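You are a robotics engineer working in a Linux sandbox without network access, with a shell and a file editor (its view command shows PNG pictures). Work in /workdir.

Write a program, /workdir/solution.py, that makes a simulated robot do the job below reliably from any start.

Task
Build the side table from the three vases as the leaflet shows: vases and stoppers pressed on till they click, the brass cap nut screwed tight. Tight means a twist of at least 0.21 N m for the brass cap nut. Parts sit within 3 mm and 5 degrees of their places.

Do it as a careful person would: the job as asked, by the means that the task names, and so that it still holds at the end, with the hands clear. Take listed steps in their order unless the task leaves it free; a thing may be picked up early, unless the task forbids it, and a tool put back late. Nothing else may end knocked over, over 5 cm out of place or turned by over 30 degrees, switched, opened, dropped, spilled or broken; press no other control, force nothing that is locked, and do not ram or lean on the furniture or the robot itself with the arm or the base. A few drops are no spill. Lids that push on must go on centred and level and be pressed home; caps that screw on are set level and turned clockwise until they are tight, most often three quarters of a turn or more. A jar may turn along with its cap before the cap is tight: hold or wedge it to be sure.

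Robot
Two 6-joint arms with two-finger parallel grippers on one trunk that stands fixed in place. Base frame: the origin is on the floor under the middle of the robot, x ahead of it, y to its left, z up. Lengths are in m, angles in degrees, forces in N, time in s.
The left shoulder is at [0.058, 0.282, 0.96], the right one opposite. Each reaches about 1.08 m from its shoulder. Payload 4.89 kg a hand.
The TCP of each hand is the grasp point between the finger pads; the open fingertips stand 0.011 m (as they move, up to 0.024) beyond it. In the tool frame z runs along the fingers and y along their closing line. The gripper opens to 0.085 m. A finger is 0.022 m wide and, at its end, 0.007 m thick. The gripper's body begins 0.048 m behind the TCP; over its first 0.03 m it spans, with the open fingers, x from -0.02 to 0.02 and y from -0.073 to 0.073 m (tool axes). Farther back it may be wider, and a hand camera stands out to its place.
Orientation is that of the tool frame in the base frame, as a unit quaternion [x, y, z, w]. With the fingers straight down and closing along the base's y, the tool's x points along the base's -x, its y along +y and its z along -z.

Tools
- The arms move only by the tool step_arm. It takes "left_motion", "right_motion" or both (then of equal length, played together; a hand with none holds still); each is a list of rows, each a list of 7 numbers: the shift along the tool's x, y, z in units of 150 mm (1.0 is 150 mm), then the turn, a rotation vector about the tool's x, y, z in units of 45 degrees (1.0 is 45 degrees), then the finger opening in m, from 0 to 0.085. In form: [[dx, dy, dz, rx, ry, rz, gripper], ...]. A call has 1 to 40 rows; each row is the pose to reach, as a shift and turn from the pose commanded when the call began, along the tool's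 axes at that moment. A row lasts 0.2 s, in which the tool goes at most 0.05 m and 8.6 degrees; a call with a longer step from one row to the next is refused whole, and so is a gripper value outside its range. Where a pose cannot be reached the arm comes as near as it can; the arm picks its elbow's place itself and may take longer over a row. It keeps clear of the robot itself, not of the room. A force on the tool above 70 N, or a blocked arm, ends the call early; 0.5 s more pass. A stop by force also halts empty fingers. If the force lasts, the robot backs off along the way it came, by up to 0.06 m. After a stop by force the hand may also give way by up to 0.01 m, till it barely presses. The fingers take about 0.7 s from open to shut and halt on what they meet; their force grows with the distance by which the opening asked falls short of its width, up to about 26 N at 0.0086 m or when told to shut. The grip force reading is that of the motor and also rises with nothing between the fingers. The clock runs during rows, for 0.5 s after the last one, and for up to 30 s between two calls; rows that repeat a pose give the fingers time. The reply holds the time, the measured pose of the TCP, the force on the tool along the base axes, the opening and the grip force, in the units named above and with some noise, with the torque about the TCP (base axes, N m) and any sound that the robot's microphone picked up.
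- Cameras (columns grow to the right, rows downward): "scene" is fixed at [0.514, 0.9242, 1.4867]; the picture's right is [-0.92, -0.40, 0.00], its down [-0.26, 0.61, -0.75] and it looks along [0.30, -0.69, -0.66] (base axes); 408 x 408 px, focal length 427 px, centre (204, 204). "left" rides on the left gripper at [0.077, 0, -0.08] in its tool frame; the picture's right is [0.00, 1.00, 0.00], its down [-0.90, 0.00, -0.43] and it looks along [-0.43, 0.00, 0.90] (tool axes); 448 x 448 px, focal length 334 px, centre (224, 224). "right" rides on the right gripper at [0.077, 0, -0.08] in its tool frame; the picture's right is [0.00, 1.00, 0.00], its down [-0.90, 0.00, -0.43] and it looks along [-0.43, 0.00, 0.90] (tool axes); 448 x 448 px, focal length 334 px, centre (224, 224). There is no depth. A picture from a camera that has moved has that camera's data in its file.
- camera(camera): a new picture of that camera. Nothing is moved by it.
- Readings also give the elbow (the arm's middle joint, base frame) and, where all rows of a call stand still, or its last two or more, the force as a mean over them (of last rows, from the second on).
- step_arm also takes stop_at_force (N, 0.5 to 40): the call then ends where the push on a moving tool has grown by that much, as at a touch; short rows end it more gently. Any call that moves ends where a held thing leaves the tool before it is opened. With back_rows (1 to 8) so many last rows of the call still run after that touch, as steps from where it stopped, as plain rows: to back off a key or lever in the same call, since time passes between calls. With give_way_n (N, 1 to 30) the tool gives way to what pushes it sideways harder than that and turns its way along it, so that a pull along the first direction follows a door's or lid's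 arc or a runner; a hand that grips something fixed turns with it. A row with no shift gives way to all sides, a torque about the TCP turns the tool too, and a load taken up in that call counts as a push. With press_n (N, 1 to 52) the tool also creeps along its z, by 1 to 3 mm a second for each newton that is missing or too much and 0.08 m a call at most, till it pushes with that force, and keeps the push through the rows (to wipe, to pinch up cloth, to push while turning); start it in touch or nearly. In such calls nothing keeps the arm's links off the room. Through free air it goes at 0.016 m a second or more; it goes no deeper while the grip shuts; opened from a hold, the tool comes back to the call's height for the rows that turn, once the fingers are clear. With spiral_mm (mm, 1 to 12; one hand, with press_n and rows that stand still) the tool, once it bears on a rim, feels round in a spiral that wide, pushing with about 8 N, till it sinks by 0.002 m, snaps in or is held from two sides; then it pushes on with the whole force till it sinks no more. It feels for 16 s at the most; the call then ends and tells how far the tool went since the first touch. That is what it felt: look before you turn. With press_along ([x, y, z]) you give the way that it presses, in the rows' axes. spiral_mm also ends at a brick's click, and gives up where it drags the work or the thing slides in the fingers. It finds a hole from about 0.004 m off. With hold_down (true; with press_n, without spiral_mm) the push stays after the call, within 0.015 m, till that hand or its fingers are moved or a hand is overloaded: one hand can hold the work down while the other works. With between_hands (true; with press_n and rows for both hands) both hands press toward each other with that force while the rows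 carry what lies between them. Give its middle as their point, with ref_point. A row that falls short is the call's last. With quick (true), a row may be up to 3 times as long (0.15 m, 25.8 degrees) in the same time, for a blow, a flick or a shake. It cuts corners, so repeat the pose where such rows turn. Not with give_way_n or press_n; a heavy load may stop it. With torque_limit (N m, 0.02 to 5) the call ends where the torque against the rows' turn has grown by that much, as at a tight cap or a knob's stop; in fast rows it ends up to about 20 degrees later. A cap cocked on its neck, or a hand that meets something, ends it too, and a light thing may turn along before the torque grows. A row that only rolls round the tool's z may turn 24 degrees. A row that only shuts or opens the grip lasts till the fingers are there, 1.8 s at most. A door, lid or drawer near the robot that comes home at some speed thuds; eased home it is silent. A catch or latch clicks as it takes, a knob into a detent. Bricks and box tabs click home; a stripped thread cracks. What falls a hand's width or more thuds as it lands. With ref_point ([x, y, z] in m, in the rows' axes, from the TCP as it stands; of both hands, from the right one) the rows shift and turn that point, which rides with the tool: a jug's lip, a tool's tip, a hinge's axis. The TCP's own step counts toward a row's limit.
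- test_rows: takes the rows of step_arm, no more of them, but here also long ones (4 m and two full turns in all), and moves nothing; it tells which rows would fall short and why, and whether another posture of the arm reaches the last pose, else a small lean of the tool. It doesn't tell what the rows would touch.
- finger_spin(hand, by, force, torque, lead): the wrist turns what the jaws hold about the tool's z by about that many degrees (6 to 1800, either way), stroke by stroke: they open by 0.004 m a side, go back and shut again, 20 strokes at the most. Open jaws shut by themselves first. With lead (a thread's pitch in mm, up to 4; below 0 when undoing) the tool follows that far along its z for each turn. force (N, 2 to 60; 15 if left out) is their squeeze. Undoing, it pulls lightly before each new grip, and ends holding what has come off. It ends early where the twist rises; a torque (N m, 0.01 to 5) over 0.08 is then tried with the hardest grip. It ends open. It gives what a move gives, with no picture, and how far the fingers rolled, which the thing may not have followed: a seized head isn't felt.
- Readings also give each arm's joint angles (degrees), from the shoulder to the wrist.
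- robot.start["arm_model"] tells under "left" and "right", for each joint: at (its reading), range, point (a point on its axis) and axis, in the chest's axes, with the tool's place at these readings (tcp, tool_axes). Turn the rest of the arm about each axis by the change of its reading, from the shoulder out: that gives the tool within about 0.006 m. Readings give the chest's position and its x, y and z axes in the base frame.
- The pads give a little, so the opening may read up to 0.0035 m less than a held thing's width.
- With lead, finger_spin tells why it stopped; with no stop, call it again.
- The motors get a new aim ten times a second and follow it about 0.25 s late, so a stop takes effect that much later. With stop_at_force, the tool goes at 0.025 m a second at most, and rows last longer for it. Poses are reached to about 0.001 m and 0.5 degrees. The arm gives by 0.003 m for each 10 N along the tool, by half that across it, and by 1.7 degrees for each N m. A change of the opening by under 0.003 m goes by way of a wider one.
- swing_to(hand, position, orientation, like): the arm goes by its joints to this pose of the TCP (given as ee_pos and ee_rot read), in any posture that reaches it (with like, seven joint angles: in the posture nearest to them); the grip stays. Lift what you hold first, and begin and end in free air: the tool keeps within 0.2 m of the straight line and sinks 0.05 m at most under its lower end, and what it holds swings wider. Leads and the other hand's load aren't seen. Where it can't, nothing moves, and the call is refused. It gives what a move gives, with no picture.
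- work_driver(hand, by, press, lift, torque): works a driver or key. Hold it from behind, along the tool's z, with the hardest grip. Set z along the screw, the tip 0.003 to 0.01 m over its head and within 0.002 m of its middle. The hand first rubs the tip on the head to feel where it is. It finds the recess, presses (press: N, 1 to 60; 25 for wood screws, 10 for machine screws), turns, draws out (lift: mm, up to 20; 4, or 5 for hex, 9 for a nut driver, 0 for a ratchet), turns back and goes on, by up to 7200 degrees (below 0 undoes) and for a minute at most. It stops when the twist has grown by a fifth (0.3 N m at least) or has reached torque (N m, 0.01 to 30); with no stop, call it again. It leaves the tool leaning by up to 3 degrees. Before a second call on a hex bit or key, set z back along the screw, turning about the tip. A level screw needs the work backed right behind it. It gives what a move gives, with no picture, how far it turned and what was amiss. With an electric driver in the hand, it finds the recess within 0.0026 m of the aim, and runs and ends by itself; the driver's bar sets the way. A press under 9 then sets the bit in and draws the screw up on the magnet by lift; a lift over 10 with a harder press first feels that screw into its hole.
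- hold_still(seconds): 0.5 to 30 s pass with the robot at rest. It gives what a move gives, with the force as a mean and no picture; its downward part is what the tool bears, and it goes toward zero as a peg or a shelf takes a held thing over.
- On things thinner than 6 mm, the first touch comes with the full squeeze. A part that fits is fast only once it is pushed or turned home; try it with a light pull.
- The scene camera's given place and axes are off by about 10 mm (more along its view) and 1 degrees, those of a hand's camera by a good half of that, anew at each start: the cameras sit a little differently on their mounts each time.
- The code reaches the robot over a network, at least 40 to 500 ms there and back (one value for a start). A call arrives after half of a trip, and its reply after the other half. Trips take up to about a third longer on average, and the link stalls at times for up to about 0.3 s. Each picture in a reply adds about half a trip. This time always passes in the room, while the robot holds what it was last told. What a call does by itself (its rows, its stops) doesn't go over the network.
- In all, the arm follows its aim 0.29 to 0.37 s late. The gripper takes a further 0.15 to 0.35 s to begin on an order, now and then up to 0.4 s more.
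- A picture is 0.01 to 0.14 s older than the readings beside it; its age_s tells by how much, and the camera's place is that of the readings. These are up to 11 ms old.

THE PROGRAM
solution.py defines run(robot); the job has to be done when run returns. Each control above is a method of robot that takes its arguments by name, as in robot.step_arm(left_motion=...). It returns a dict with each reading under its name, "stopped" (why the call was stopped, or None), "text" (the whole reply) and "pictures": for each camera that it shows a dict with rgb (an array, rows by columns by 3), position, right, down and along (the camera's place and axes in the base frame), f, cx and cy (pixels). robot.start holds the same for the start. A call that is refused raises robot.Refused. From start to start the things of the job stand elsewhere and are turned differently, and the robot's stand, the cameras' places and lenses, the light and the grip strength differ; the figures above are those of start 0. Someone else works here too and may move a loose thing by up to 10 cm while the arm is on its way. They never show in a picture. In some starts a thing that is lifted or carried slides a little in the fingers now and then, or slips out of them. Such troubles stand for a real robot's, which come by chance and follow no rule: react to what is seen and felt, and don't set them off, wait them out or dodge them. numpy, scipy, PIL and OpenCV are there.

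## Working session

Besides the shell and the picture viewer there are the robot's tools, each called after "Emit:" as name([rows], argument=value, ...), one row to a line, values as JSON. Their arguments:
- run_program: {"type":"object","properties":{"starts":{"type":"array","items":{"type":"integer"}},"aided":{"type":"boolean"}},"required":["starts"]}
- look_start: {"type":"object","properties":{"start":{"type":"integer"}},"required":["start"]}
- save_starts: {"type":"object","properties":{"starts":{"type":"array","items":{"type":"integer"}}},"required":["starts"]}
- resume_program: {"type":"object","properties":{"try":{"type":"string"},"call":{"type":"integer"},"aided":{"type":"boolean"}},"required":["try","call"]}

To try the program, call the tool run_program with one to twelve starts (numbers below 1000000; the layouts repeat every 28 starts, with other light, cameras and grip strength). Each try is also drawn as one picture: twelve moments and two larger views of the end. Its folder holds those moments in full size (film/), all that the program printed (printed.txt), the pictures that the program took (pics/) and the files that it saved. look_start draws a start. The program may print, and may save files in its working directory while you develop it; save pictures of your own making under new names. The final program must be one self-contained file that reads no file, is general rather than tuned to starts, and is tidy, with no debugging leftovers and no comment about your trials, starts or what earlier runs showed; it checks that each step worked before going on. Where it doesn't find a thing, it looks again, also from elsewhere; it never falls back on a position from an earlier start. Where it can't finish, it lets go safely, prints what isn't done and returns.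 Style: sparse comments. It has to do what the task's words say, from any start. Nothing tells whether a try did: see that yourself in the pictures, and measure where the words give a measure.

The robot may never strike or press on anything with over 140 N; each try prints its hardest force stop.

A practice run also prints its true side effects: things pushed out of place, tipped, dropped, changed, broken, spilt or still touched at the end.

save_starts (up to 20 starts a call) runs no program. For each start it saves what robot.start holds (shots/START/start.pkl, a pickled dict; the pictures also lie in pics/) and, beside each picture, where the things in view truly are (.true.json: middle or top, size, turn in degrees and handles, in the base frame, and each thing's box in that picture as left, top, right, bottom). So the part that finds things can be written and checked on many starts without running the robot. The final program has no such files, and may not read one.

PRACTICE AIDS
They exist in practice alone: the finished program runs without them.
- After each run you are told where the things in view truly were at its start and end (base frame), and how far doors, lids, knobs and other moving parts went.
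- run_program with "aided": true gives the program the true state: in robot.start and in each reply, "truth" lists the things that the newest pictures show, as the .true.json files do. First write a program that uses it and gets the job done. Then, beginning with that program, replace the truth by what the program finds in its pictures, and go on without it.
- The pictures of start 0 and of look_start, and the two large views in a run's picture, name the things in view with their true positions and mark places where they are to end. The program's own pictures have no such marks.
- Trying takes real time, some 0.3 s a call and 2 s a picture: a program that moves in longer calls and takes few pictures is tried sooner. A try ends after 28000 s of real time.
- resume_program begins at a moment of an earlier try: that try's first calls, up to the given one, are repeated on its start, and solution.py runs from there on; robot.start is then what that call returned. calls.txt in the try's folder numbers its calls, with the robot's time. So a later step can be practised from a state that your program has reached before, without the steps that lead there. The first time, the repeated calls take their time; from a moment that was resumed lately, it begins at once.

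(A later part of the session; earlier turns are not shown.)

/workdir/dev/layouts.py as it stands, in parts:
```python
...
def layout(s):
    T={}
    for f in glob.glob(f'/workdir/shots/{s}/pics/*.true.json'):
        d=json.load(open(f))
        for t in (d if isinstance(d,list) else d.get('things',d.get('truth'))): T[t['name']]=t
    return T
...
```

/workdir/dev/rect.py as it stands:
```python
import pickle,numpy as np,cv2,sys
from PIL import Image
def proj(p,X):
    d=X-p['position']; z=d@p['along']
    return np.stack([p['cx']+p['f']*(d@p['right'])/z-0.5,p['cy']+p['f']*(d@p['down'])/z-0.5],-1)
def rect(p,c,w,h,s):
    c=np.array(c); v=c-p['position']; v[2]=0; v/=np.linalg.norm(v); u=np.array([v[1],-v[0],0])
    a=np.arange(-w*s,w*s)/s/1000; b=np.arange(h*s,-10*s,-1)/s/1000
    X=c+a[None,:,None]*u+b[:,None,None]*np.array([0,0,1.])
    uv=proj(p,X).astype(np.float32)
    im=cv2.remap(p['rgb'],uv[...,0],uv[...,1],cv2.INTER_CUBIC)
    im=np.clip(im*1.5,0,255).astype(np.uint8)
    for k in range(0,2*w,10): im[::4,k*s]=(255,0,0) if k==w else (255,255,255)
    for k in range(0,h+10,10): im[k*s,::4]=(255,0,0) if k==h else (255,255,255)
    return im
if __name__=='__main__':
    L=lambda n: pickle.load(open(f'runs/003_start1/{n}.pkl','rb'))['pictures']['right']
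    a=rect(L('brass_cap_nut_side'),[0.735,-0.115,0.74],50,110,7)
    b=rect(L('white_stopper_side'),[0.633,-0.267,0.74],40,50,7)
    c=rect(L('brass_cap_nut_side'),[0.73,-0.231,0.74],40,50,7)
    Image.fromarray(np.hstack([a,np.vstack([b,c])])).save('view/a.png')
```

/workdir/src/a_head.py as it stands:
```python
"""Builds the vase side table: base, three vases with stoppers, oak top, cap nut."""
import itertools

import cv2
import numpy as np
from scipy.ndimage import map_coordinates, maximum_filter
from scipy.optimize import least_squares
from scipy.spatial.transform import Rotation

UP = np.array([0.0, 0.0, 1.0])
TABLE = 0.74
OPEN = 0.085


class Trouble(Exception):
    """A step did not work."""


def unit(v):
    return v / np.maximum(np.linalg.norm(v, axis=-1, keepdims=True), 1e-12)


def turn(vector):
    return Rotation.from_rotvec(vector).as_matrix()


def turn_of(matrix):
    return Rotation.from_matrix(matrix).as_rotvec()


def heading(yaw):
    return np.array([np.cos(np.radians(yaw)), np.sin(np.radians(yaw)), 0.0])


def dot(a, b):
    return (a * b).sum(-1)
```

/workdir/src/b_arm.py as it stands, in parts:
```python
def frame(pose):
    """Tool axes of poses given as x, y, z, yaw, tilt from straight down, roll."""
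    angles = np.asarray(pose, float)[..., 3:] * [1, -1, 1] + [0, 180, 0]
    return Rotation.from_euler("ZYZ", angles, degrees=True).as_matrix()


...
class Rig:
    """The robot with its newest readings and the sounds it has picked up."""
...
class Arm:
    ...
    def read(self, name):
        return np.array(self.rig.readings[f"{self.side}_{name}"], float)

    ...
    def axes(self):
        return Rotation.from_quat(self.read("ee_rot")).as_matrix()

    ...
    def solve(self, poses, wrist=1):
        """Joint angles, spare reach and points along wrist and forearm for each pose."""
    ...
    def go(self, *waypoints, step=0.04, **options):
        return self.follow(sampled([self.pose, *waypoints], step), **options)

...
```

Emit:
run_program(starts=[28,41,74,93,104,127,143,192], aided=true)

```text
start 28: the program crashed; ended at 20 s after 11 calls; force stops 0; side effects: none; picture: runs/015_start28/film.png
truly, at the start (base frame, m): round table base middle [0.822, 0.285, 0.763], turned -102.0 degrees; oak table top middle [0.75, 0.55, 0.796], turned -90.0 degrees; white vase middle [0.882, 0.056, 0.806], turned -89.0 degrees; white stopper middle [0.64, 0.049, 0.762], turned -59.0 degrees; teal vase middle [0.853, -0.084, 0.799], turned 159.0 degrees; teal stopper middle [0.732, -0.081, 0.762], turned 115.0 degrees; yellow vase middle [0.751, 0.089, 0.792], turned -8.0 degrees; yellow stopper middle [0.644, -0.047, 0.764], turned 60.0 degrees; brass cap nut middle [0.658, 0.134, 0.748], turned -55.0 degrees
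truly, at the end (base frame, m): round table base middle [0.822, 0.285, 0.763], turned -102.0 degrees; oak table top middle [0.75, 0.55, 0.796], turned -90.0 degrees; white vase middle [0.882, 0.056, 0.806], turned -89.0 degrees; white stopper middle [0.64, 0.049, 0.762], turned -59.0 degrees; teal vase middle [0.853, -0.084, 0.799], turned 159.0 degrees; teal stopper middle [0.732, -0.081, 0.762], turned 115.0 degrees; yellow vase middle [0.751, 0.089, 0.792], turned -8.0 degrees; yellow stopper middle [0.644, -0.047, 0.764], turned 60.0 degrees; brass cap nut middle [0.658, 0.134, 0.748], turned -55.0 degrees
Traceback (most recent call last):
  File "solution.py", line 231, in run
    _run(_spy)
    ~~~~^^^^^^
  File "solution.py", line 195, in run
    L.go([0.5,0.58,1.15,25,45,180])
    ~~~~^^^^^^^^^^^^^^^^^^^^^^^^^^^
  File "solution.py", line 166, in go
    return self.follow(sampled([self.pose, *waypoints], step), **options)
           ~~~~~~~~~~~^^^^^^^^^^^^^^^^^^^^^^^^^^^^^^^^^^^^^^^^^^^^^^^^^^^
  File "solution.py", line 156, in follow
    raise Trouble(f"the {self.side} arm fell short")
<run_path>.Trouble: the left arm fell short

start 41: the program crashed; ended at 17 s after 11 calls; force stops 0; side effects: none; picture: runs/015_start41/film.png
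truly, at the start (base frame, m): round table base middle [0.806, 0.168, 0.763], turned -98.0 degrees; oak table top middle [0.75, 0.45, 0.796], turned -90.0 degrees; white vase middle [0.883, -0.043, 0.806], turned -90.0 degrees; white stopper middle [1.005, -0.089, 0.762], turned 24.0 degrees; teal vase middle [0.832, -0.183, 0.799], turned -5.0 degrees; teal stopper middle [0.725, -0.197, 0.762], turned -65.0 degrees; yellow vase middle [0.711, -0.035, 0.792], turned -104.0 degrees; yellow stopper middle [0.635, 0.057, 0.764], turned 85.0 degrees; brass cap nut middle [0.645, -0.133, 0.748], turned 105.0 degrees
truly, at the end (base frame, m): round table base middle [0.806, 0.168, 0.763], turned -98.0 degrees; oak table top middle [0.75, 0.45, 0.796], turned -90.0 degrees; white vase middle [0.883, -0.043, 0.806], turned -90.0 degrees; white stopper middle [1.005, -0.089, 0.762], turned 24.0 degrees; teal vase middle [0.832, -0.183, 0.799], turned -5.0 degrees; teal stopper middle [0.725, -0.197, 0.762], turned -65.0 degrees; yellow vase middle [0.711, -0.035, 0.792], turned -104.0 degrees; yellow stopper middle [0.635, 0.057, 0.764], turned 85.0 degrees; brass cap nut middle [0.645, -0.133, 0.748], turned 105.0 degrees
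Traceback (most recent call last):
  File "solution.py", line 231, in run
    _run(_spy)
    ~~~~^^^^^^
  File "solution.py", line 195, in run
    L.go([0.5,0.58,1.15,25,45,180])
    ~~~~^^^^^^^^^^^^^^^^^^^^^^^^^^^
  File "solution.py", line 166, in go
    return self.follow(sampled([self.pose, *waypoints], step), **options)
           ~~~~~~~~~~~^^^^^^^^^^^^^^^^^^^^^^^^^^^^^^^^^^^^^^^^^^^^^^^^^^^
  File "solution.py", line 156, in follow
    raise Trouble(f"the {self.side} arm fell short")
<run_path>.Trouble: the left arm fell short

start 74: the program crashed; ended at 18 s after 11 calls; force stops 0; side effects: none; picture: runs/015_start74/film.png
truly, at the start (base frame, m): round table base middle [0.891, 0.197, 0.763], turned -91.0 degrees; oak table top middle [0.85, 0.45, 0.796], turned -90.0 degrees; white vase middle [1.017, -0.027, 0.806], turned -71.0 degrees; white stopper middle [0.733, 0.007, 0.762], turned 78.0 degrees; teal vase middle [0.915, -0.211, 0.799], turned -72.0 degrees; teal stopper middle [0.815, -0.096, 0.762], turned -164.0 degrees; yellow vase middle [0.854, 0.007, 0.792], turned -20.0 degrees; yellow stopper middle [0.776, -0.208, 0.764], turned 166.0 degrees; brass cap nut middle [0.699, -0.224, 0.748], turned 30.0 degrees
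truly, at the end (base frame, m): round table base middle [0.891, 0.197, 0.763], turned -91.0 degrees; oak table top middle [0.85, 0.45, 0.796], turned -90.0 degrees; white vase middle [1.017, -0.027, 0.806], turned -71.0 degrees; white stopper middle [0.733, 0.007, 0.762], turned 78.0 degrees; teal vase middle [0.915, -0.211, 0.799], turned -72.0 degrees; teal stopper middle [0.815, -0.096, 0.762], turned -164.0 degrees; yellow vase middle [0.854, 0.007, 0.792], turned -20.0 degrees; yellow stopper middle [0.776, -0.208, 0.764], turned 166.0 degrees; brass cap nut middle [0.699, -0.224, 0.748], turned 30.0 degrees
Traceback (most recent call last):
  File "solution.py", line 231, in run
    _run(_spy)
    ~~~~^^^^^^
  File "solution.py", line 195, in run
    L.go([0.5,0.58,1.15,25,45,180])
    ~~~~^^^^^^^^^^^^^^^^^^^^^^^^^^^
  File "solution.py", line 166, in go
    return self.follow(sampled([self.pose, *waypoints], step), **options)
           ~~~~~~~~~~~^^^^^^^^^^^^^^^^^^^^^^^^^^^^^^^^^^^^^^^^^^^^^^^^^^^
  File "solution.py", line 156, in follow
    raise Trouble(f"the {self.side} arm fell short")
<run_path>.Trouble: the left arm fell short

start 93: the program crashed; ended at 22 s after 11 calls; force stops 0; side effects: none; picture: runs/015_start93/film.png
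truly, at the start (base frame, m): round table base middle [0.735, 0.075, 0.763], turned -87.0 degrees; oak table top middle [0.75, 0.35, 0.796], turned -90.0 degrees; white vase middle [0.983, -0.084, 0.806], turned -60.0 degrees; white stopper middle [0.752, -0.21, 0.762], turned -84.0 degrees; teal vase middle [0.854, -0.231, 0.799], turned 96.0 degrees; teal stopper middle [0.741, -0.313, 0.762], turned 179.0 degrees; yellow vase middle [0.661, -0.118, 0.792], turned -88.0 degrees; yellow stopper middle [0.625, -0.246, 0.764], turned -88.0 degrees; brass cap nut middle [0.682, -0.317, 0.748], turned 179.0 degrees; leaflet middle [0.998, 0.32, 0.887], turned -91.0 degrees
truly, at the end (base frame, m): round table base middle [0.735, 0.075, 0.763], turned -87.0 degrees; oak table top middle [0.75, 0.35, 0.796], turned -90.0 degrees; white vase middle [0.983, -0.084, 0.806], turned -60.0 degrees; white stopper middle [0.752, -0.21, 0.762], turned -84.0 degrees; teal vase middle [0.854, -0.231, 0.799], turned 96.0 degrees; teal stopper middle [0.741, -0.313, 0.762], turned 179.0 degrees; yellow vase middle [0.661, -0.118, 0.792], turned -88.0 degrees; yellow stopper middle [0.625, -0.246, 0.764], turned -88.0 degrees; brass cap nut middle [0.682, -0.317, 0.748], turned 179.0 degrees; gold bezel middle [0.775, 0.61, 0.752], turned -90.0 degrees
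Traceback (most recent call last):
  File "solution.py", line 231, in run
    _run(_spy)
    ~~~~^^^^^^
  File "solution.py", line 195, in run
    L.go([0.5,0.58,1.15,25,45,180])
    ~~~~^^^^^^^^^^^^^^^^^^^^^^^^^^^
  File "solution.py", line 166, in go
    return self.follow(sampled([self.pose, *waypoints], step), **options)
           ~~~~~~~~~~~^^^^^^^^^^^^^^^^^^^^^^^^^^^^^^^^^^^^^^^^^^^^^^^^^^^
  File "solution.py", line 156, in follow
    raise Trouble(f"the {self.side} arm fell short")
<run_path>.Trouble: the left arm fell short

start 104: the program crashed; ended at 18 s after 11 calls; force stops 0; side effects: none; picture: runs/015_start104/film.png
truly, at the start (base frame, m): round table base middle [0.738, 0.186, 0.763], turned -80.0 degrees; oak table top middle [0.75, 0.45, 0.796], turned -90.0 degrees; white vase middle [0.985, -0.021, 0.806], turned -92.0 degrees; white stopper middle [0.854, -0.02, 0.762], turned 42.0 degrees; teal vase middle [0.824, -0.168, 0.799], turned -65.0 degrees; teal stopper middle [0.685, -0.186, 0.762], turned 108.0 degrees; yellow vase middle [0.723, -0.011, 0.792], turned -84.0 degrees; yellow stopper middle [0.622, 0.002, 0.764], turned -24.0 degrees; brass cap nut middle [0.602, -0.12, 0.748], turned 10.0 degrees; leaflet middle [0.962, 0.311, 0.887], turned -92.0 degrees
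truly, at the end (base frame, m): round table base middle [0.738, 0.186, 0.763], turned -80.0 degrees; oak table top middle [0.75, 0.45, 0.796], turned -90.0 degrees; white vase middle [0.985, -0.021, 0.806], turned -92.0 degrees; white stopper middle [0.854, -0.02, 0.762], turned 42.0 degrees; teal vase middle [0.824, -0.168, 0.799], turned -65.0 degrees; teal stopper middle [0.685, -0.186, 0.762], turned 108.0 degrees; yellow vase middle [0.723, -0.011, 0.792], turned -84.0 degrees; yellow stopper middle [0.622, 0.002, 0.764], turned -24.0 degrees; brass cap nut middle [0.602, -0.12, 0.748], turned 10.0 degrees; leaflet middle [0.962, 0.311, 0.887], turned -92.0 degrees
Traceback (most recent call last):
  File "solution.py", line 231, in run
    _run(_spy)
    ~~~~^^^^^^
  File "solution.py", line 195, in run
    L.go([0.5,0.58,1.15,25,45,180])
    ~~~~^^^^^^^^^^^^^^^^^^^^^^^^^^^
  File "solution.py", line 166, in go
    return self.follow(sampled([self.pose, *waypoints], step), **options)
           ~~~~~~~~~~~^^^^^^^^^^^^^^^^^^^^^^^^^^^^^^^^^^^^^^^^^^^^^^^^^^^
  File "solution.py", line 156, in follow
    raise Trouble(f"the {self.side} arm fell short")
<run_path>.Trouble: the left arm fell short

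start 127: the program crashed; ended at 17 s after 11 calls; force stops 0; side effects: none; picture: runs/015_start127/film.png
truly, at the start (base frame, m): round table base middle [0.795, 0.131, 0.763], turned -95.0 degrees; oak table top middle [0.75, 0.4, 0.796], turned -90.0 degrees; white vase middle [0.945, -0.09, 0.806], turned -7.0 degrees; white stopper middle [0.629, -0.062, 0.762], turned -99.0 degrees; teal vase middle [0.827, -0.248, 0.799], turned -58.0 degrees; teal stopper middle [0.7, -0.162, 0.762], turned -167.0 degrees; yellow vase middle [0.724, -0.062, 0.792], turned -87.0 degrees; yellow stopper middle [0.818, -0.109, 0.764], turned -77.0 degrees; brass cap nut middle [0.62, -0.235, 0.748], turned -106.0 degrees
truly, at the end (base frame, m): round table base middle [0.795, 0.131, 0.763], turned -95.0 degrees; oak table top middle [0.75, 0.4, 0.796], turned -90.0 degrees; white vase middle [0.945, -0.09, 0.806], turned -7.0 degrees; white stopper middle [0.629, -0.062, 0.762], turned -99.0 degrees; teal vase middle [0.827, -0.248, 0.799], turned -58.0 degrees; teal stopper middle [0.7, -0.162, 0.762], turned -167.0 degrees; yellow vase middle [0.724, -0.062, 0.792], turned -87.0 degrees; yellow stopper middle [0.818, -0.109, 0.764], turned -77.0 degrees; brass cap nut middle [0.62, -0.235, 0.748], turned -106.0 degrees; gold bezel middle [0.775, 0.66, 0.752], turned -90.0 degrees
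Traceback (most recent call last):
  File "solution.py", line 231, in run
    _run(_spy)
    ~~~~^^^^^^
  File "solution.py", line 195, in run
    L.go([0.5,0.58,1.15,25,45,180])
    ~~~~^^^^^^^^^^^^^^^^^^^^^^^^^^^
  File "solution.py", line 166, in go
    return self.follow(sampled([self.pose, *waypoints], step), **options)
           ~~~~~~~~~~~^^^^^^^^^^^^^^^^^^^^^^^^^^^^^^^^^^^^^^^^^^^^^^^^^^^
  File "solution.py", line 156, in follow
    raise Trouble(f"the {self.side} arm fell short")
<run_path>.Trouble: the left arm fell short

start 143: the program crashed; ended at 20 s after 11 calls; force stops 0; side effects: none; picture: runs/015_start143/film.png
truly, at the start (base frame, m): round table base middle [0.859, 0.177, 0.763], turned -88.0 degrees; oak table top middle [0.8, 0.45, 0.796], turned -90.0 degrees; white vase middle [0.986, -0.015, 0.806], turned -107.0 degrees; white stopper middle [0.793, -0.135, 0.762], turned -116.0 degrees; teal vase middle [0.938, -0.188, 0.799], turned -117.0 degrees; teal stopper middle [0.798, -0.227, 0.762], turned 167.0 degrees; yellow vase middle [0.677, -0.035, 0.792], turned -17.0 degrees; yellow stopper middle [0.698, -0.155, 0.764], turned -178.0 degrees; brass cap nut middle [0.704, 0.17, 0.748], turned -111.0 degrees
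truly, at the end (base frame, m): round table base middle [0.859, 0.177, 0.763], turned -88.0 degrees; oak table top middle [0.8, 0.45, 0.796], turned -90.0 degrees; white vase middle [0.986, -0.015, 0.806], turned -107.0 degrees; white stopper middle [0.793, -0.135, 0.762], turned -116.0 degrees; teal vase middle [0.938, -0.188, 0.799], turned -117.0 degrees; teal stopper middle [0.798, -0.227, 0.762], turned 167.0 degrees; yellow vase middle [0.677, -0.035, 0.792], turned -17.0 degrees; yellow stopper middle [0.698, -0.155, 0.764], turned -178.0 degrees; brass cap nut middle [0.704, 0.17, 0.748], turned -111.0 degrees
Traceback (most recent call last):
  File "solution.py", line 231, in run
    _run(_spy)
    ~~~~^^^^^^
  File "solution.py", line 195, in run
    L.go([0.5,0.58,1.15,25,45,180])
    ~~~~^^^^^^^^^^^^^^^^^^^^^^^^^^^
  File "solution.py", line 166, in go
    return self.follow(sampled([self.pose, *waypoints], step), **options)
           ~~~~~~~~~~~^^^^^^^^^^^^^^^^^^^^^^^^^^^^^^^^^^^^^^^^^^^^^^^^^^^
  File "solution.py", line 156, in follow
    raise Trouble(f"the {self.side} arm fell short")
<run_path>.Trouble: the left arm fell short

start 192: the program crashed; ended at 16 s after 11 calls; force stops 0; side effects: none; picture: runs/015_start192/film.png
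truly, at the start (base frame, m): round table base middle [0.783, 0.233, 0.763], turned -97.0 degrees; oak table top middle [0.75, 0.5, 0.796], turned -90.0 degrees; white vase middle [0.887, 0.032, 0.806], turned -77.0 degrees; white stopper middle [0.743, -0.067, 0.762], turned -82.0 degrees; teal vase middle [0.914, -0.117, 0.799], turned -164.0 degrees; teal stopper middle [0.629, 0.034, 0.762], turned -88.0 degrees; yellow vase middle [0.723, 0.045, 0.792], turned -80.0 degrees; yellow stopper middle [0.684, -0.166, 0.764], turned -109.0 degrees; brass cap nut middle [0.663, -0.066, 0.748], turned 125.0 degrees
truly, at the end (base frame, m): round table base middle [0.783, 0.233, 0.763], turned -97.0 degrees; oak table top middle [0.75, 0.5, 0.796], turned -90.0 degrees; white vase middle [0.887, 0.032, 0.806], turned -77.0 degrees; white stopper middle [0.743, -0.067, 0.762], turned -82.0 degrees; teal vase middle [0.914, -0.117, 0.799], turned -164.0 degrees; teal stopper middle [0.629, 0.034, 0.762], turned -88.0 degrees; yellow vase middle [0.723, 0.045, 0.792], turned -80.0 degrees; yellow stopper middle [0.684, -0.166, 0.764], turned -109.0 degrees; brass cap nut middle [0.663, -0.066, 0.748], turned 125.0 degrees
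Traceback (most recent call last):
  File "solution.py", line 231, in run
    _run(_spy)
    ~~~~^^^^^^
  File "solution.py", line 195, in run
    L.go([0.5,0.58,1.15,25,45,180])
    ~~~~^^^^^^^^^^^^^^^^^^^^^^^^^^^
  File "solution.py", line 166, in go
    return self.follow(sampled([self.pose, *waypoints], step), **options)
           ~~~~~~~~~~~^^^^^^^^^^^^^^^^^^^^^^^^^^^^^^^^^^^^^^^^^^^^^^^^^^^
  File "solution.py", line 156, in follow
    raise Trouble(f"the {self.side} arm fell short")
<run_path>.Trouble: the left arm fell short
```

```bash
cd /workdir && tail -n 8 runs/015_start28/log.txt | cut -c1-330; tail -n1 runs/015_start93/log.txt | cut -c1-330; python3 - <<'E'
exec(open('src/a_head.py').read()+open('src/b_arm.py').read())
L=Arm(None,'left')
print(L.solve(np.array([[0.5,0.58,1.15,25,45,180.],[0.477,0.349,0.924,10,47,180]]))[0])
E
```

```text
   # [-15.5  20.4   0.   86.8 117.3  88.7 -97.6] [[-15.5  20.5  86.7 117.1  88.7 -97.5]]
7 13.7 step_arm {'left_motion': 13} [0.724, 0.3339, 1.048] F [0.1, 0.7, -0.1] T [-0.01, 0.01, -0.01] w 0.0852  
8 13.7 camera {'camera': 'left'} [0.724, 0.3339, 1.048] F [0.1, 0.7, -0.1] T [-0.01, 0.01, -0.01] w 0.0852  {'taken': ''}
   # [   1.9   15.1    0.   108.6  165.9  106.8 -162.5] [[   1.9   15.1  108.7  166.3  106.8 -162.5]]
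9 16.5 step_arm {'left_motion': 6} [0.7589, 0.2629, 0.9038] F [-0.5, 0.6, -0.6] T [-0.01, 0.0, 0.02] w 0.0852  
10 16.5 camera {'camera': 'left'} [0.7589, 0.2629, 0.9038] F [-0.5, 0.6, -0.6] T [-0.01, 0.0, 0.02] w 0.0852  {'taken': ''}
   # [   7.1   33.8    0.   107.6  184.4  105.4 -164. ] [[   7.1   33.8  107.6  184.2  105.4 -164.1]]
11 19.7 step_arm {'left_motion': 13} [0.6069, 0.4482, 1.048] F [-0.4, 0.2, -0.3] T [-0.01, -0.01, 0.02] w 0.0852  {'left hand out of reach, approached as far as the arm can': 'row 8 (row 8: joint 6 at its end (1 is at the shoulder); short by 0.041 m and 0.0 degrees)'}
11 21.6 step_arm {'left_motion': 16} [0.5612, 0.3845, 1.0571] F [0.2, 0.4, 0.7] T [0.01, -0.04, -0.02] w 0.0852  {'left hand out of reach, approached as far as the arm can': 'row 10 (row 10: joint 6 at its end (1 is at the shoulder); short by 0.032 m and 1.0 degrees)'}
[[ -43.81822207  -26.28039468  129.35743526  146.5040612    76.81540287
  -193.54825861]
 [  -7.8681127     3.26955559  156.73767358  206.98744138   91.55899629
  -178.5456974 ]]
```

```bash
cd /workdir && cat > dev/selfcol.py <<'E'
import pickle,time
def run(robot):
    rig=Rig(robot); L,R=Arm(rig,'left'),Arm(rig,'right')
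    L.go([0.4,0.7,1.15,40,0,0]); R.go([0.6,-0.2,1.1,0,20,0])
    rng=np.random.default_rng(0); out=[]; t=time.time()
    while len(out)<900 and time.time()-t<420:
        p=rng.uniform([0.45,-0.45,0.76,-70,0,-180],[1.05,0.35,1.25,100,75,180]); p[5]=rng.choice([-180,180,0,p[5]])
        q,s,_=R.solve(p[None])
        if s[0]<0.02 or (q<R.LOW).any() or (q>R.HIGH).any(): continue
        if 60<q[0,4]<120 and q[0,2]<120 and q[0,0]<45 and rng.random()<0.8: continue
        P=np.linspace(R.pose,p,5)[1:]
        rows=np.c_[(P[:,:3]-R.place)@R.axes/0.15,np.degrees(turn_of(R.axes.T@frame(P)))/45,[OPEN]*4]
        try: r=robot.test_rows(right_motion=rows.tolist())
        except robot.Refused as e: r={'text':'REF '+str(e)}
        out.append((p,q[0],R.solve(P)[0],r))
    pickle.dump(out,open('sc.pkl','wb')); print(len(out))
E
cat src/a_head.py src/b_arm.py dev/selfcol.py > solution.py
```

```text
(no output)
```

Emit:
run_program(starts=[28], aided=true)

```text
start 28: the program ran to its end; ended at 357 s after 902 calls; force stops 0; side effects: none; picture: runs/016_start28/film.png
truly, at the start (base frame, m): round table base middle [0.822, 0.285, 0.763], turned -102.0 degrees; oak table top middle [0.75, 0.55, 0.796], turned -90.0 degrees; white vase middle [0.882, 0.056, 0.806], turned -89.0 degrees; white stopper middle [0.64, 0.049, 0.762], turned -59.0 degrees; teal vase middle [0.853, -0.084, 0.799], turned 159.0 degrees; teal stopper middle [0.732, -0.081, 0.762], turned 115.0 degrees; yellow vase middle [0.751, 0.089, 0.792], turned -8.0 degrees; yellow stopper middle [0.644, -0.047, 0.764], turned 60.0 degrees; brass cap nut middle [0.658, 0.134, 0.748], turned -55.0 degrees
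truly, at the end (base frame, m): round table base middle [0.822, 0.285, 0.763], turned -102.0 degrees; oak table top middle [0.75, 0.55, 0.796], turned -90.0 degrees; white vase middle [0.882, 0.056, 0.806], turned -89.0 degrees; white stopper middle [0.64, 0.049, 0.762], turned -59.0 degrees; teal vase middle [0.853, -0.084, 0.799], turned 159.0 degrees; teal stopper middle [0.732, -0.081, 0.762], turned 115.0 degrees; yellow vase middle [0.751, 0.089, 0.792], turned -8.0 degrees; yellow stopper middle [0.644, -0.047, 0.764], turned 60.0 degrees; brass cap nut middle [0.658, 0.134, 0.748], turned -55.0 degrees
900
```

```bash
cd /workdir && python3 - <<'E'
import pickle,glob,re,collections
o=pickle.load(open(sorted(glob.glob('runs/*/sc.pkl'))[-1],'rb'))
print(o[0][3]); 
c=collections.Counter(re.sub(r'[-\d.]+','#',x[3]['text'])[:330] for x in o)
for k,v in c.most_common(6): print(v,k)
E
```

```text
{'stopped': None, 'text': "right hand would fall short: row 4 (row 4: the arm would meet the robot's body; short by 0.036 m and 7.0 degrees; no clear posture reaches the last pose from here; it does with the tool turned by [-3.0, 7.0, -13.0] degrees about the base axes)", 'right hand would fall short': "row 4 (row 4: the arm would meet the robot's body; short by 0.036 m and 7.0 degrees; no clear posture reaches the last pose from here; it does with the tool turned by [-3.0, 7.0, -13.0] degrees about the base axes)", 'truth': [{'name': 'round table base', 'centre': [0.822, 0.285, 0.763], 'size': [0.21, 0.21, 0.046], 'yaw': -102.0, 'tilt': 0, 'foot_top_z': [0.74, 0.786]}, {'name': 'oak table top', 'centre': [0.75, 0.55, 0.796], 'size': [0.25, 0.25, 0.012], 'yaw': -90.0, 'tilt': 0, 'foot_top_z': [0.79, 0.802]}, {'name': 'white vase', 'centre': [0.882, 0.056, 0.806], 'size': [0.11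, 0.11, 0.132], 'yaw': -89.0, 'tilt': 0, 'foot_top_z': [0.74, 0.872]}, {'name': 'white stopper', 'centre': [0.64, 0.049, 0.762], 'size': [0.058, 0.058, 0.045], 'yaw': -59.0, 'tilt': 0, 'foot_top_z': [0.74, 0.785]}, {'name': 'teal vase', 'centre': [0.853, -0.084, 0.799], 'size': [0.098, 0.098, 0.118], 'yaw': 159.0, 'tilt': 0, 'foot_top_z': [0.74, 0.858]}, {'name': 'teal stopper', 'centre': [0.732, -0.081, 0.762], 'size': [0.052, 0.052, 0.045], 'yaw': 115.0, 'tilt': 0, 'foot_top_z': [0.74, 0.785]}, {'name': 'yellow vase', 'centre': [0.751, 0.089, 0.792], 'size': [0.086, 0.086, 0.103], 'yaw': -8.0, 'tilt': 0, 'foot_top_z': [0.74, 0.843]}, {'name': 'yellow stopper', 'centre': [0.644, -0.047, 0.764], 'size': [0.046, 0.046, 0.049], 'yaw': 60.0, 'tilt': 0, 'foot_top_z': [0.74, 0.789]}, {'name': 'brass cap nut', 'centre': [0.658, 0.134, 0.748], 'size': [0.032, 0.032, 0.017], 'yaw': -55.0, 'tilt': 0, 'foot_top_z': [0.74, 0.757]}], 'pictures': {}}
827 every row is in reach
36 right hand would fall short: row # (row #: joint # at its end (# is at the shoulder); short by # m and # degrees; another posture of the arm reaches the last pose)
31 right hand would fall short: row # (row #: the arm would meet the robot's body; short by # m and # degrees; no clear posture reaches the last pose from here; it does with the tool turned by [#, #, #] degrees about the base axes)
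2 right hand would fall short: row # (row #: the arm would meet the robot's body; short by # m and # degrees; another posture of the arm reaches the last pose)
1 right hand would fall short: row # (row #: the arm would meet the other arm; short by # m and # degrees; no clear posture reaches the last pose from here; it does with the tool turned by [#, #, #] degrees about the base axes)
1 right hand would fall short: row #, # (row #: the arm would meet the robot's body; short by # m and # degrees; another posture of the arm reaches the last pose)
```

```bash
cd /workdir && python3 - <<'E'
import pickle,glob,re,collections
exec(open('src/a_head.py').read()+open('src/b_arm.py').read())
np.set_printoptions(suppress=True,precision=0,linewidth=200)
o=pickle.load(open(sorted(glob.glob('runs/*/sc.pkl'))[-1],'rb'))
R=Arm(None,'right')
rows=[]
for p,q,Q,r in o:
    t=r['text']
    if 'joint' in t:
        if not ((Q<R.LOW)|(Q>R.HIGH)).any(): print('unpredicted',q,t[29:70])
        continue
    _,_,pts=R.solve(p[None]); a,b=pts[0,4],pts[0,7]; F=np.linspace(a,a+2*(b-a),40)
    M=frame(p); cam=p[:3]+M@[0.077,0,-0.08]; G=np.linspace(p[:3],p[:3]-0.15*M[:,2],10)
    rows.append(('body' in t,*q,1000*np.linalg.norm(F-cam,axis=1).min(),1000*np.linalg.norm(F[:,None]-G,axis=2).min()))
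rows=np.array(rows); B=rows[rows[:,0]>0]; print(B[np.argsort(B[:,1])][:,1:])
G=rows[rows[:,0]==0]; print('good min',G.min(0),'max',G.max(0))
print(G[np.argsort(-G[:,1])][:12,1:4].T)
E
```

```text
unpredicted [  27.   32.   75.  168.  106. -172.] row 4 (row 4: joint 6 at its end (1 is at
unpredicted [  40.   66.   71.  188.  105. -168.] row 4 (row 4: joint 6 at its end (1 is at
unpredicted [  37.   35.   73.  177.  119. -170.] row 4 (row 4: joint 6 at its end (1 is at
unpredicted [  48.   54.   65.  131.   89. -142.] row 4 (row 4: joint 6 at its end (1 is at
unpredicted [  55.   50.   97.  180.  122. -140.] row 4 (row 4: joint 6 at its end (1 is at
unpredicted [  37.   46.   67.  127.   95. -161.] row 4 (row 4: joint 6 at its end (1 is at
unpredicted [  50.   38.   55.  148.  100. -162.] row 4 (row 4: joint 6 at its end (1 is at
unpredicted [  50.   48.  118.  211.  123. -148.] row 4 (row 4: joint 6 at its end (1 is at
unpredicted [  28.    4.   89.   98.   91. -170.] row 4 (row 4: joint 6 at its end (1 is at
unpredicted [  38.   60.   69.  190.  123. -163.] row 4 (row 4: joint 6 at its end (1 is at
unpredicted [  45.   36.  101.  166.   95. -171.] row 4 (row 4: joint 6 at its end (1 is at
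unpredicted [ -1. -13. 138. 176. 127. 172.] row 4 (row 4: joint 6 at its end (1 is at
unpredicted [  30.   23.  133.  214.   82. -154.] row 4 (row 4: joint 6 at its end (1 is at
unpredicted [  42.   16.   75.  103.   96. -153.] row 4 (row 4: joint 6 at its end (1 is at
unpredicted [-19. -10.  97.  94.  88. 165.] row 4 (row 4: joint 6 at its end (1 is at
unpredicted [  45.   27.   57.   86.   91. -154.] row 4 (row 4: joint 6 at its end (1 is at
unpredicted [  48.   39.   80.  154.  119. -146.] row 4 (row 4: joint 6 at its end (1 is at
unpredicted [  54.   28.   75.  122.  107. -141.] row 4 (row 4: joint 6 at its end (1 is at
unpredicted [  45.   77.   31.  141.  102. -161.] row 4 (row 4: joint 6 at its end (1 is at
unpredicted [  60.   60.   88.  214.  128. -165.] row 4 (row 4: joint 6 at its end (1 is at
unpredicted [  54.   30.  104.  190.  133. -156.] row 4 (row 4: joint 6 at its end (1 is at
unpredicted [  47.   62.   41.  119.  103. -142.] row 4 (row 4: joint 6 at its end (1 is at
unpredicted [  15.  -13.  103.  102.   92. -171.] row 4 (row 4: joint 6 at its end (1 is at
unpredicted [  41.   68.   41.  139.  103. -158.] row 4 (row 4: joint 6 at its end (1 is at
unpredicted [  47.    9.   97.  140.  103. -153.] row 4 (row 4: joint 6 at its end (1 is at
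unpredicted [  18.   39.   78.  140.   95. -168.] row 4 (row 4: joint 6 at its end (1 is at
unpredicted [  27.   46.   75.  127.   80. -158.] row 4 (row 4: joint 6 at its end (1 is at
unpredicted [  55.   50.   48.  162.  135. -161.] row 4 (row 4: joint 6 at its end (1 is at
unpredicted [  62.   66.   70.  194.  134. -156.] row 4 (row 4: joint 6 at its end (1 is at
unpredicted [  26.   24.   86.  147.  100. -167.] row 4 (row 4: joint 6 at its end (1 is at
unpredicted [  58.   19.   86.  157.  140. -149.] row 4 (row 4: joint 6 at its end (1 is at
unpredicted [  53.   27.  113.  185.  120. -154.] row 4 (row 4: joint 6 at its end (1 is at
unpredicted [  59.   38.   55.  124.  122. -138.] row 4 (row 4: joint 6 at its end (1 is at
unpredicted [  39.   68.   62.  174.   73. -152.] row 4 (row 4: joint 6 at its end (1 is at
unpredicted [  48.   22.   62.  112.  115. -141.] row 4 (row 4: joint 6 at its end (1 is at
unpredicted [  30.   36.   81.  161.   41. -157.] row 4 (row 4: joint 6 at its end (1 is at
unpredicted [  20.   51.   87.  171.   22. -168.] row 4 (row 4: joint 6 at its end (1 is at
[[ -23.   65.  152.  243.   28.  -61.  282.  226.]
 [   6.   67.   50.  157.  153.   46.  132.  115.]
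 [  11.   65.   45.  143.  159. -125.  152.  110.]
 [  13.   60.   89.  179.  149. -123.  152.  120.]
 [  19.   64.   67.  138.  151.   82.  173.  118.]
 [  19.   68.   62.  167.  156. -129.  156.  113.]
 [  19.  -14.  113.  123.  151.   64.  156.  118.]
 [  20.   52.   64.  124.  154.   82.  167.  115.]
 [  20.   35.   75.  124.  149. -107.  133.  120.]
 [  22.   41.   92.  135.  161.  -92.  116.  108.]
 [  24.   47.  120.  195.  161.   60.  133.  109.]
 [  25.   78.   43.  141.  159. -112.  138.  110.]
 [  26.   55.   97.  164.  151.   76.  166.  117.]
 [  26.   40.  136.  208.  162. -122.  129.  107.]
 [  26.   46.   58.  120.  151.   71.  163.  118.]
 [  27.   82.   34.  149.  161. -125.  151.  109.]
 [  35.    7.   96.  122.  152. -110.  137.  116.]
 [  37.   56.   56.   86.  154.   41.  125.  115.]
 [  38.    4.   90.   75.  158.  110.  181.  111.]
 [  41.   54.   46.  133.  155. -125.  152.  113.]
 [  43.   21.   90.  107.  154.   97.  177.  114.]
 [  44.   30.   97.  124.  153.   93.  177.  115.]
 [  45.   40.   83.   86.  151.   80.  170.  117.]
 [  46.   73.   39.  143.  148. -125.  154.  120.]
 [  46.   68.   38.  111.  153.   84.  170.  116.]
 [  48.   17.   92.   98.  159.  102.  173.  110.]
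 [  52.   44.   75.  134.  149.   73.  167.  119.]
 [  54.   31.  103.  178.  159. -129.  156.  111.]
 [  57.   64.   64.  146.  157.   70.  150.  112.]
 [  58.   82.   32.  161.  156.   40.  119.  113.]
 [  58.   68.   26.   59.  161.   85.  157.  109.]
 [  59.   58.   34.  121.  152.   58.  147.  117.]
 [  59.   79.   54.  174.  154.   45.  128.  114.]
 [  60.   42.   53.   64.  161.  122.  181.  108.]
 [  67.   59.   44.  116.  163. -104.  131.  107.]]
good min [   0.  -55.  -38.   26.   31.   15. -172.   50.  106.] max [  0.  63.  88. 156. 254. 164. 172. 336. 239.]
[[ 63.  61.  60.  59.  59.  59.  58.  58.  58.  58.  57.  57.]
 [ 54.  52.  61.  48.  47.  54.  69.  41.  58.  65.  40.  58.]
 [ 78.  72.  38.  87.  49.  63.  72.  71.  52.  43. 108.  58.]]
```

```bash
cd /workdir && cat > /tmp/m.py <<'E'
import sys,pickle,glob; sys.path.insert(0,'dev')
from rect import *
print([f[16:] for f in glob.glob('runs/003_start1/*.pkl')])
L=lambda n: pickle.load(open(f'runs/003_start1/{n}.pkl','rb'))['pictures']['right']
a=rect(L('brass_cap_nut_side'),[0.735,-0.115,0.74],50,110,7)
b=rect(L('white_stopper_side'),[0.633,-0.267,0.74],40,50,7)
c=rect(L('brass_cap_nut_side'),[0.65,-0.155,0.74],40,50,7)
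d=list(pickle.load(open('runs/007_start1/teaase0.pkl','rb'))['pictures'].values())[0]['rgb'][238:448,119:329]
e=list(pickle.load(open('runs/004_start1/a3.pkl','rb'))['pictures'].values())[0]['rgb'][238:448,119:329]
Image.fromarray(np.hstack([a,np.vstack([b,c]),cv2.resize(np.vstack([d,e]),None,fx=2,fy=2,interpolation=cv2.INTER_CUBIC)])).save('view/a.png')
E
python3 /tmp/m.py
```

```text
['base_side.pkl', 'yellow_stopper.pkl', 'brass_cap_nut_side.pkl', 'white_stopper_side.pkl', 'yellow_vase.pkl', 'top1.pkl', 'brass_cap_nut.pkl', 'white_stopper.pkl', 'teal_stopper.pkl', 'round_table_base.pkl', 'leaf.pkl', 'top0.pkl']
```

View /workdir/view/a.png

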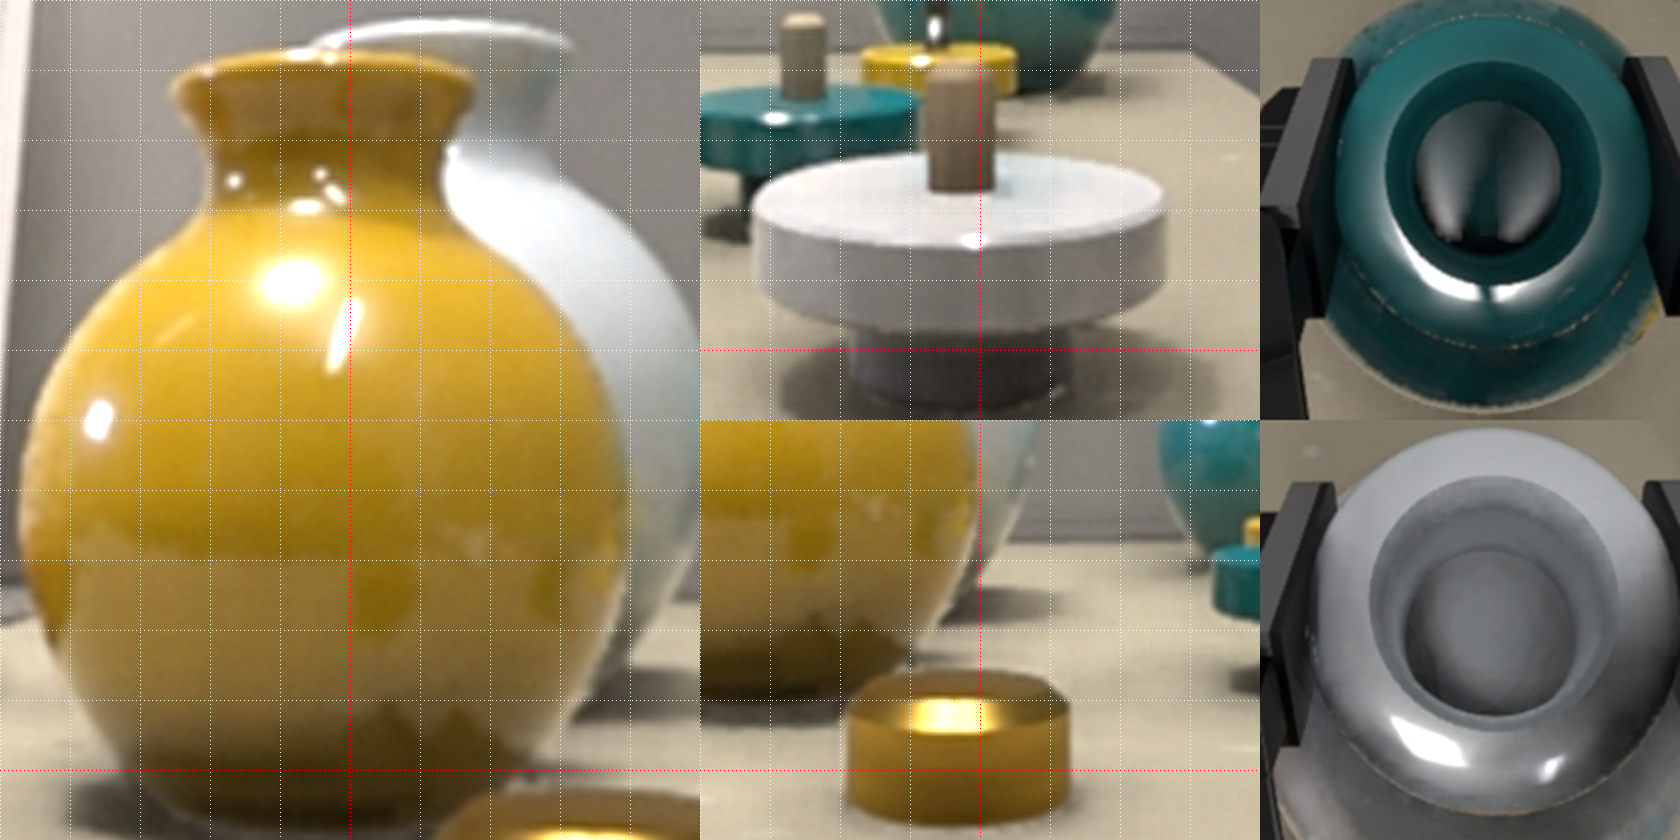

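```bash
cd /workdir && cat > /tmp/c.py <<'E'
import sys,pickle,glob; sys.path.insert(0,'dev')
from rect import *
from layouts import layout
np.set_printoptions(suppress=True,precision=2,linewidth=200)
import collections
S=collections.defaultdict(list)
items=[(pickle.load(open(f'shots/{s}/start.pkl','rb')),layout(s)) for s in range(28)]
for f in glob.glob('runs/01[45]*/shot*.pkl'):
    items.append((pickle.load(open(f,'rb')),layout(int(f.split('start')[1].split('/')[0])%28)))
a=np.linspace(0,6.28,12,endpoint=False); ring=np.c_[np.cos(a),np.sin(a),0*a]
M=np.full((900,1200,3),255,np.uint8)
col={'white vase':(120,120,255),'white stopper':(0,0,255),'teal vase':(0,200,200),'teal stopper':(0,120,120),'yellow vase':(230,210,0),'yellow stopper':(0,200,0),'brass cap nut':(255,0,0),'round table base':(140,80,20),'oak table top':(200,120,60),'table':(0,0,0)}
for r,T in items:
    for c,p in r['pictures'].items():
        if c=='scene': continue
        for n in col:
            if n=='table':
                t=T['round table base']; X=np.r_[t['centre'][:2],0.74]+ring[4:9]*0.14
            elif n in T:
                t=T[n]; z={'vase':t['centre'][2]-0.01,'stopper':0.767,'nut':0.755,'base':0.768,'top':0.802}[n.split()[-1]]
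                X=np.r_[t['centre'][:2],z]+ring*t['size'][0]*0.3
            else: continue
            uv=proj(p,X).round().astype(int)
            if (uv<0).any() or (uv[:,0]>447).any() or (uv[:,1]>290).any(): continue
            v=np.median(p['rgb'][uv[:,1],uv[:,0]],0)+4.
            f=np.log([v[0]/v[1],v[1]/v[2]]); S[n].append([*f,v.max()])
            cv2.circle(M,(int(800+f[0]*400),int(800-f[1]*330)),3,col[n],-1)
for n,v in S.items(): print(n,len(v),np.percentile(v,[3,50,97],axis=0).T.ravel())
M[800]=0;M[:,800]=0
Image.fromarray(M).save('view/a.png')
E
python3 /tmp/c.py
```

```text
white stopper 36 [ -0.03   0.02   0.08  -0.05  -0.     0.09 164.6  198.5  258.93]
yellow stopper 42 [  0.03   0.17   0.23   0.13   1.4    1.65 146.84 190.   249.19]
brass cap nut 48 [  0.03   0.2    0.27   0.14   0.75   0.88  84.84 140.25 242.65]
table 36 [  0.01   0.06   0.1    0.06   0.11   0.17 146.1  165.5  201.75]
oak table top 14 [  0.23   0.3    0.34   0.25   0.33   0.38 101.19 121.75 152.77]
teal stopper 31 [ -1.26  -1.09  -0.07  -0.11  -0.05   0.04  75.45 109.   194.25]
round table base 21 [  0.25   0.3    0.37   0.26   0.36   0.45 112.8  130.5  154.4 ]
yellow vase 22 [  0.15   0.21   0.25   0.93   1.3    1.39 131.41 159.5  199.5 ]
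teal vase 10 [ -0.98  -0.9   -0.81  -0.1   -0.06   0.    84.62  96.25 126.56]
white vase 10 [ -0.04  -0.01   0.01  -0.06  -0.04   0.03 150.66 164.25 204.28]
```

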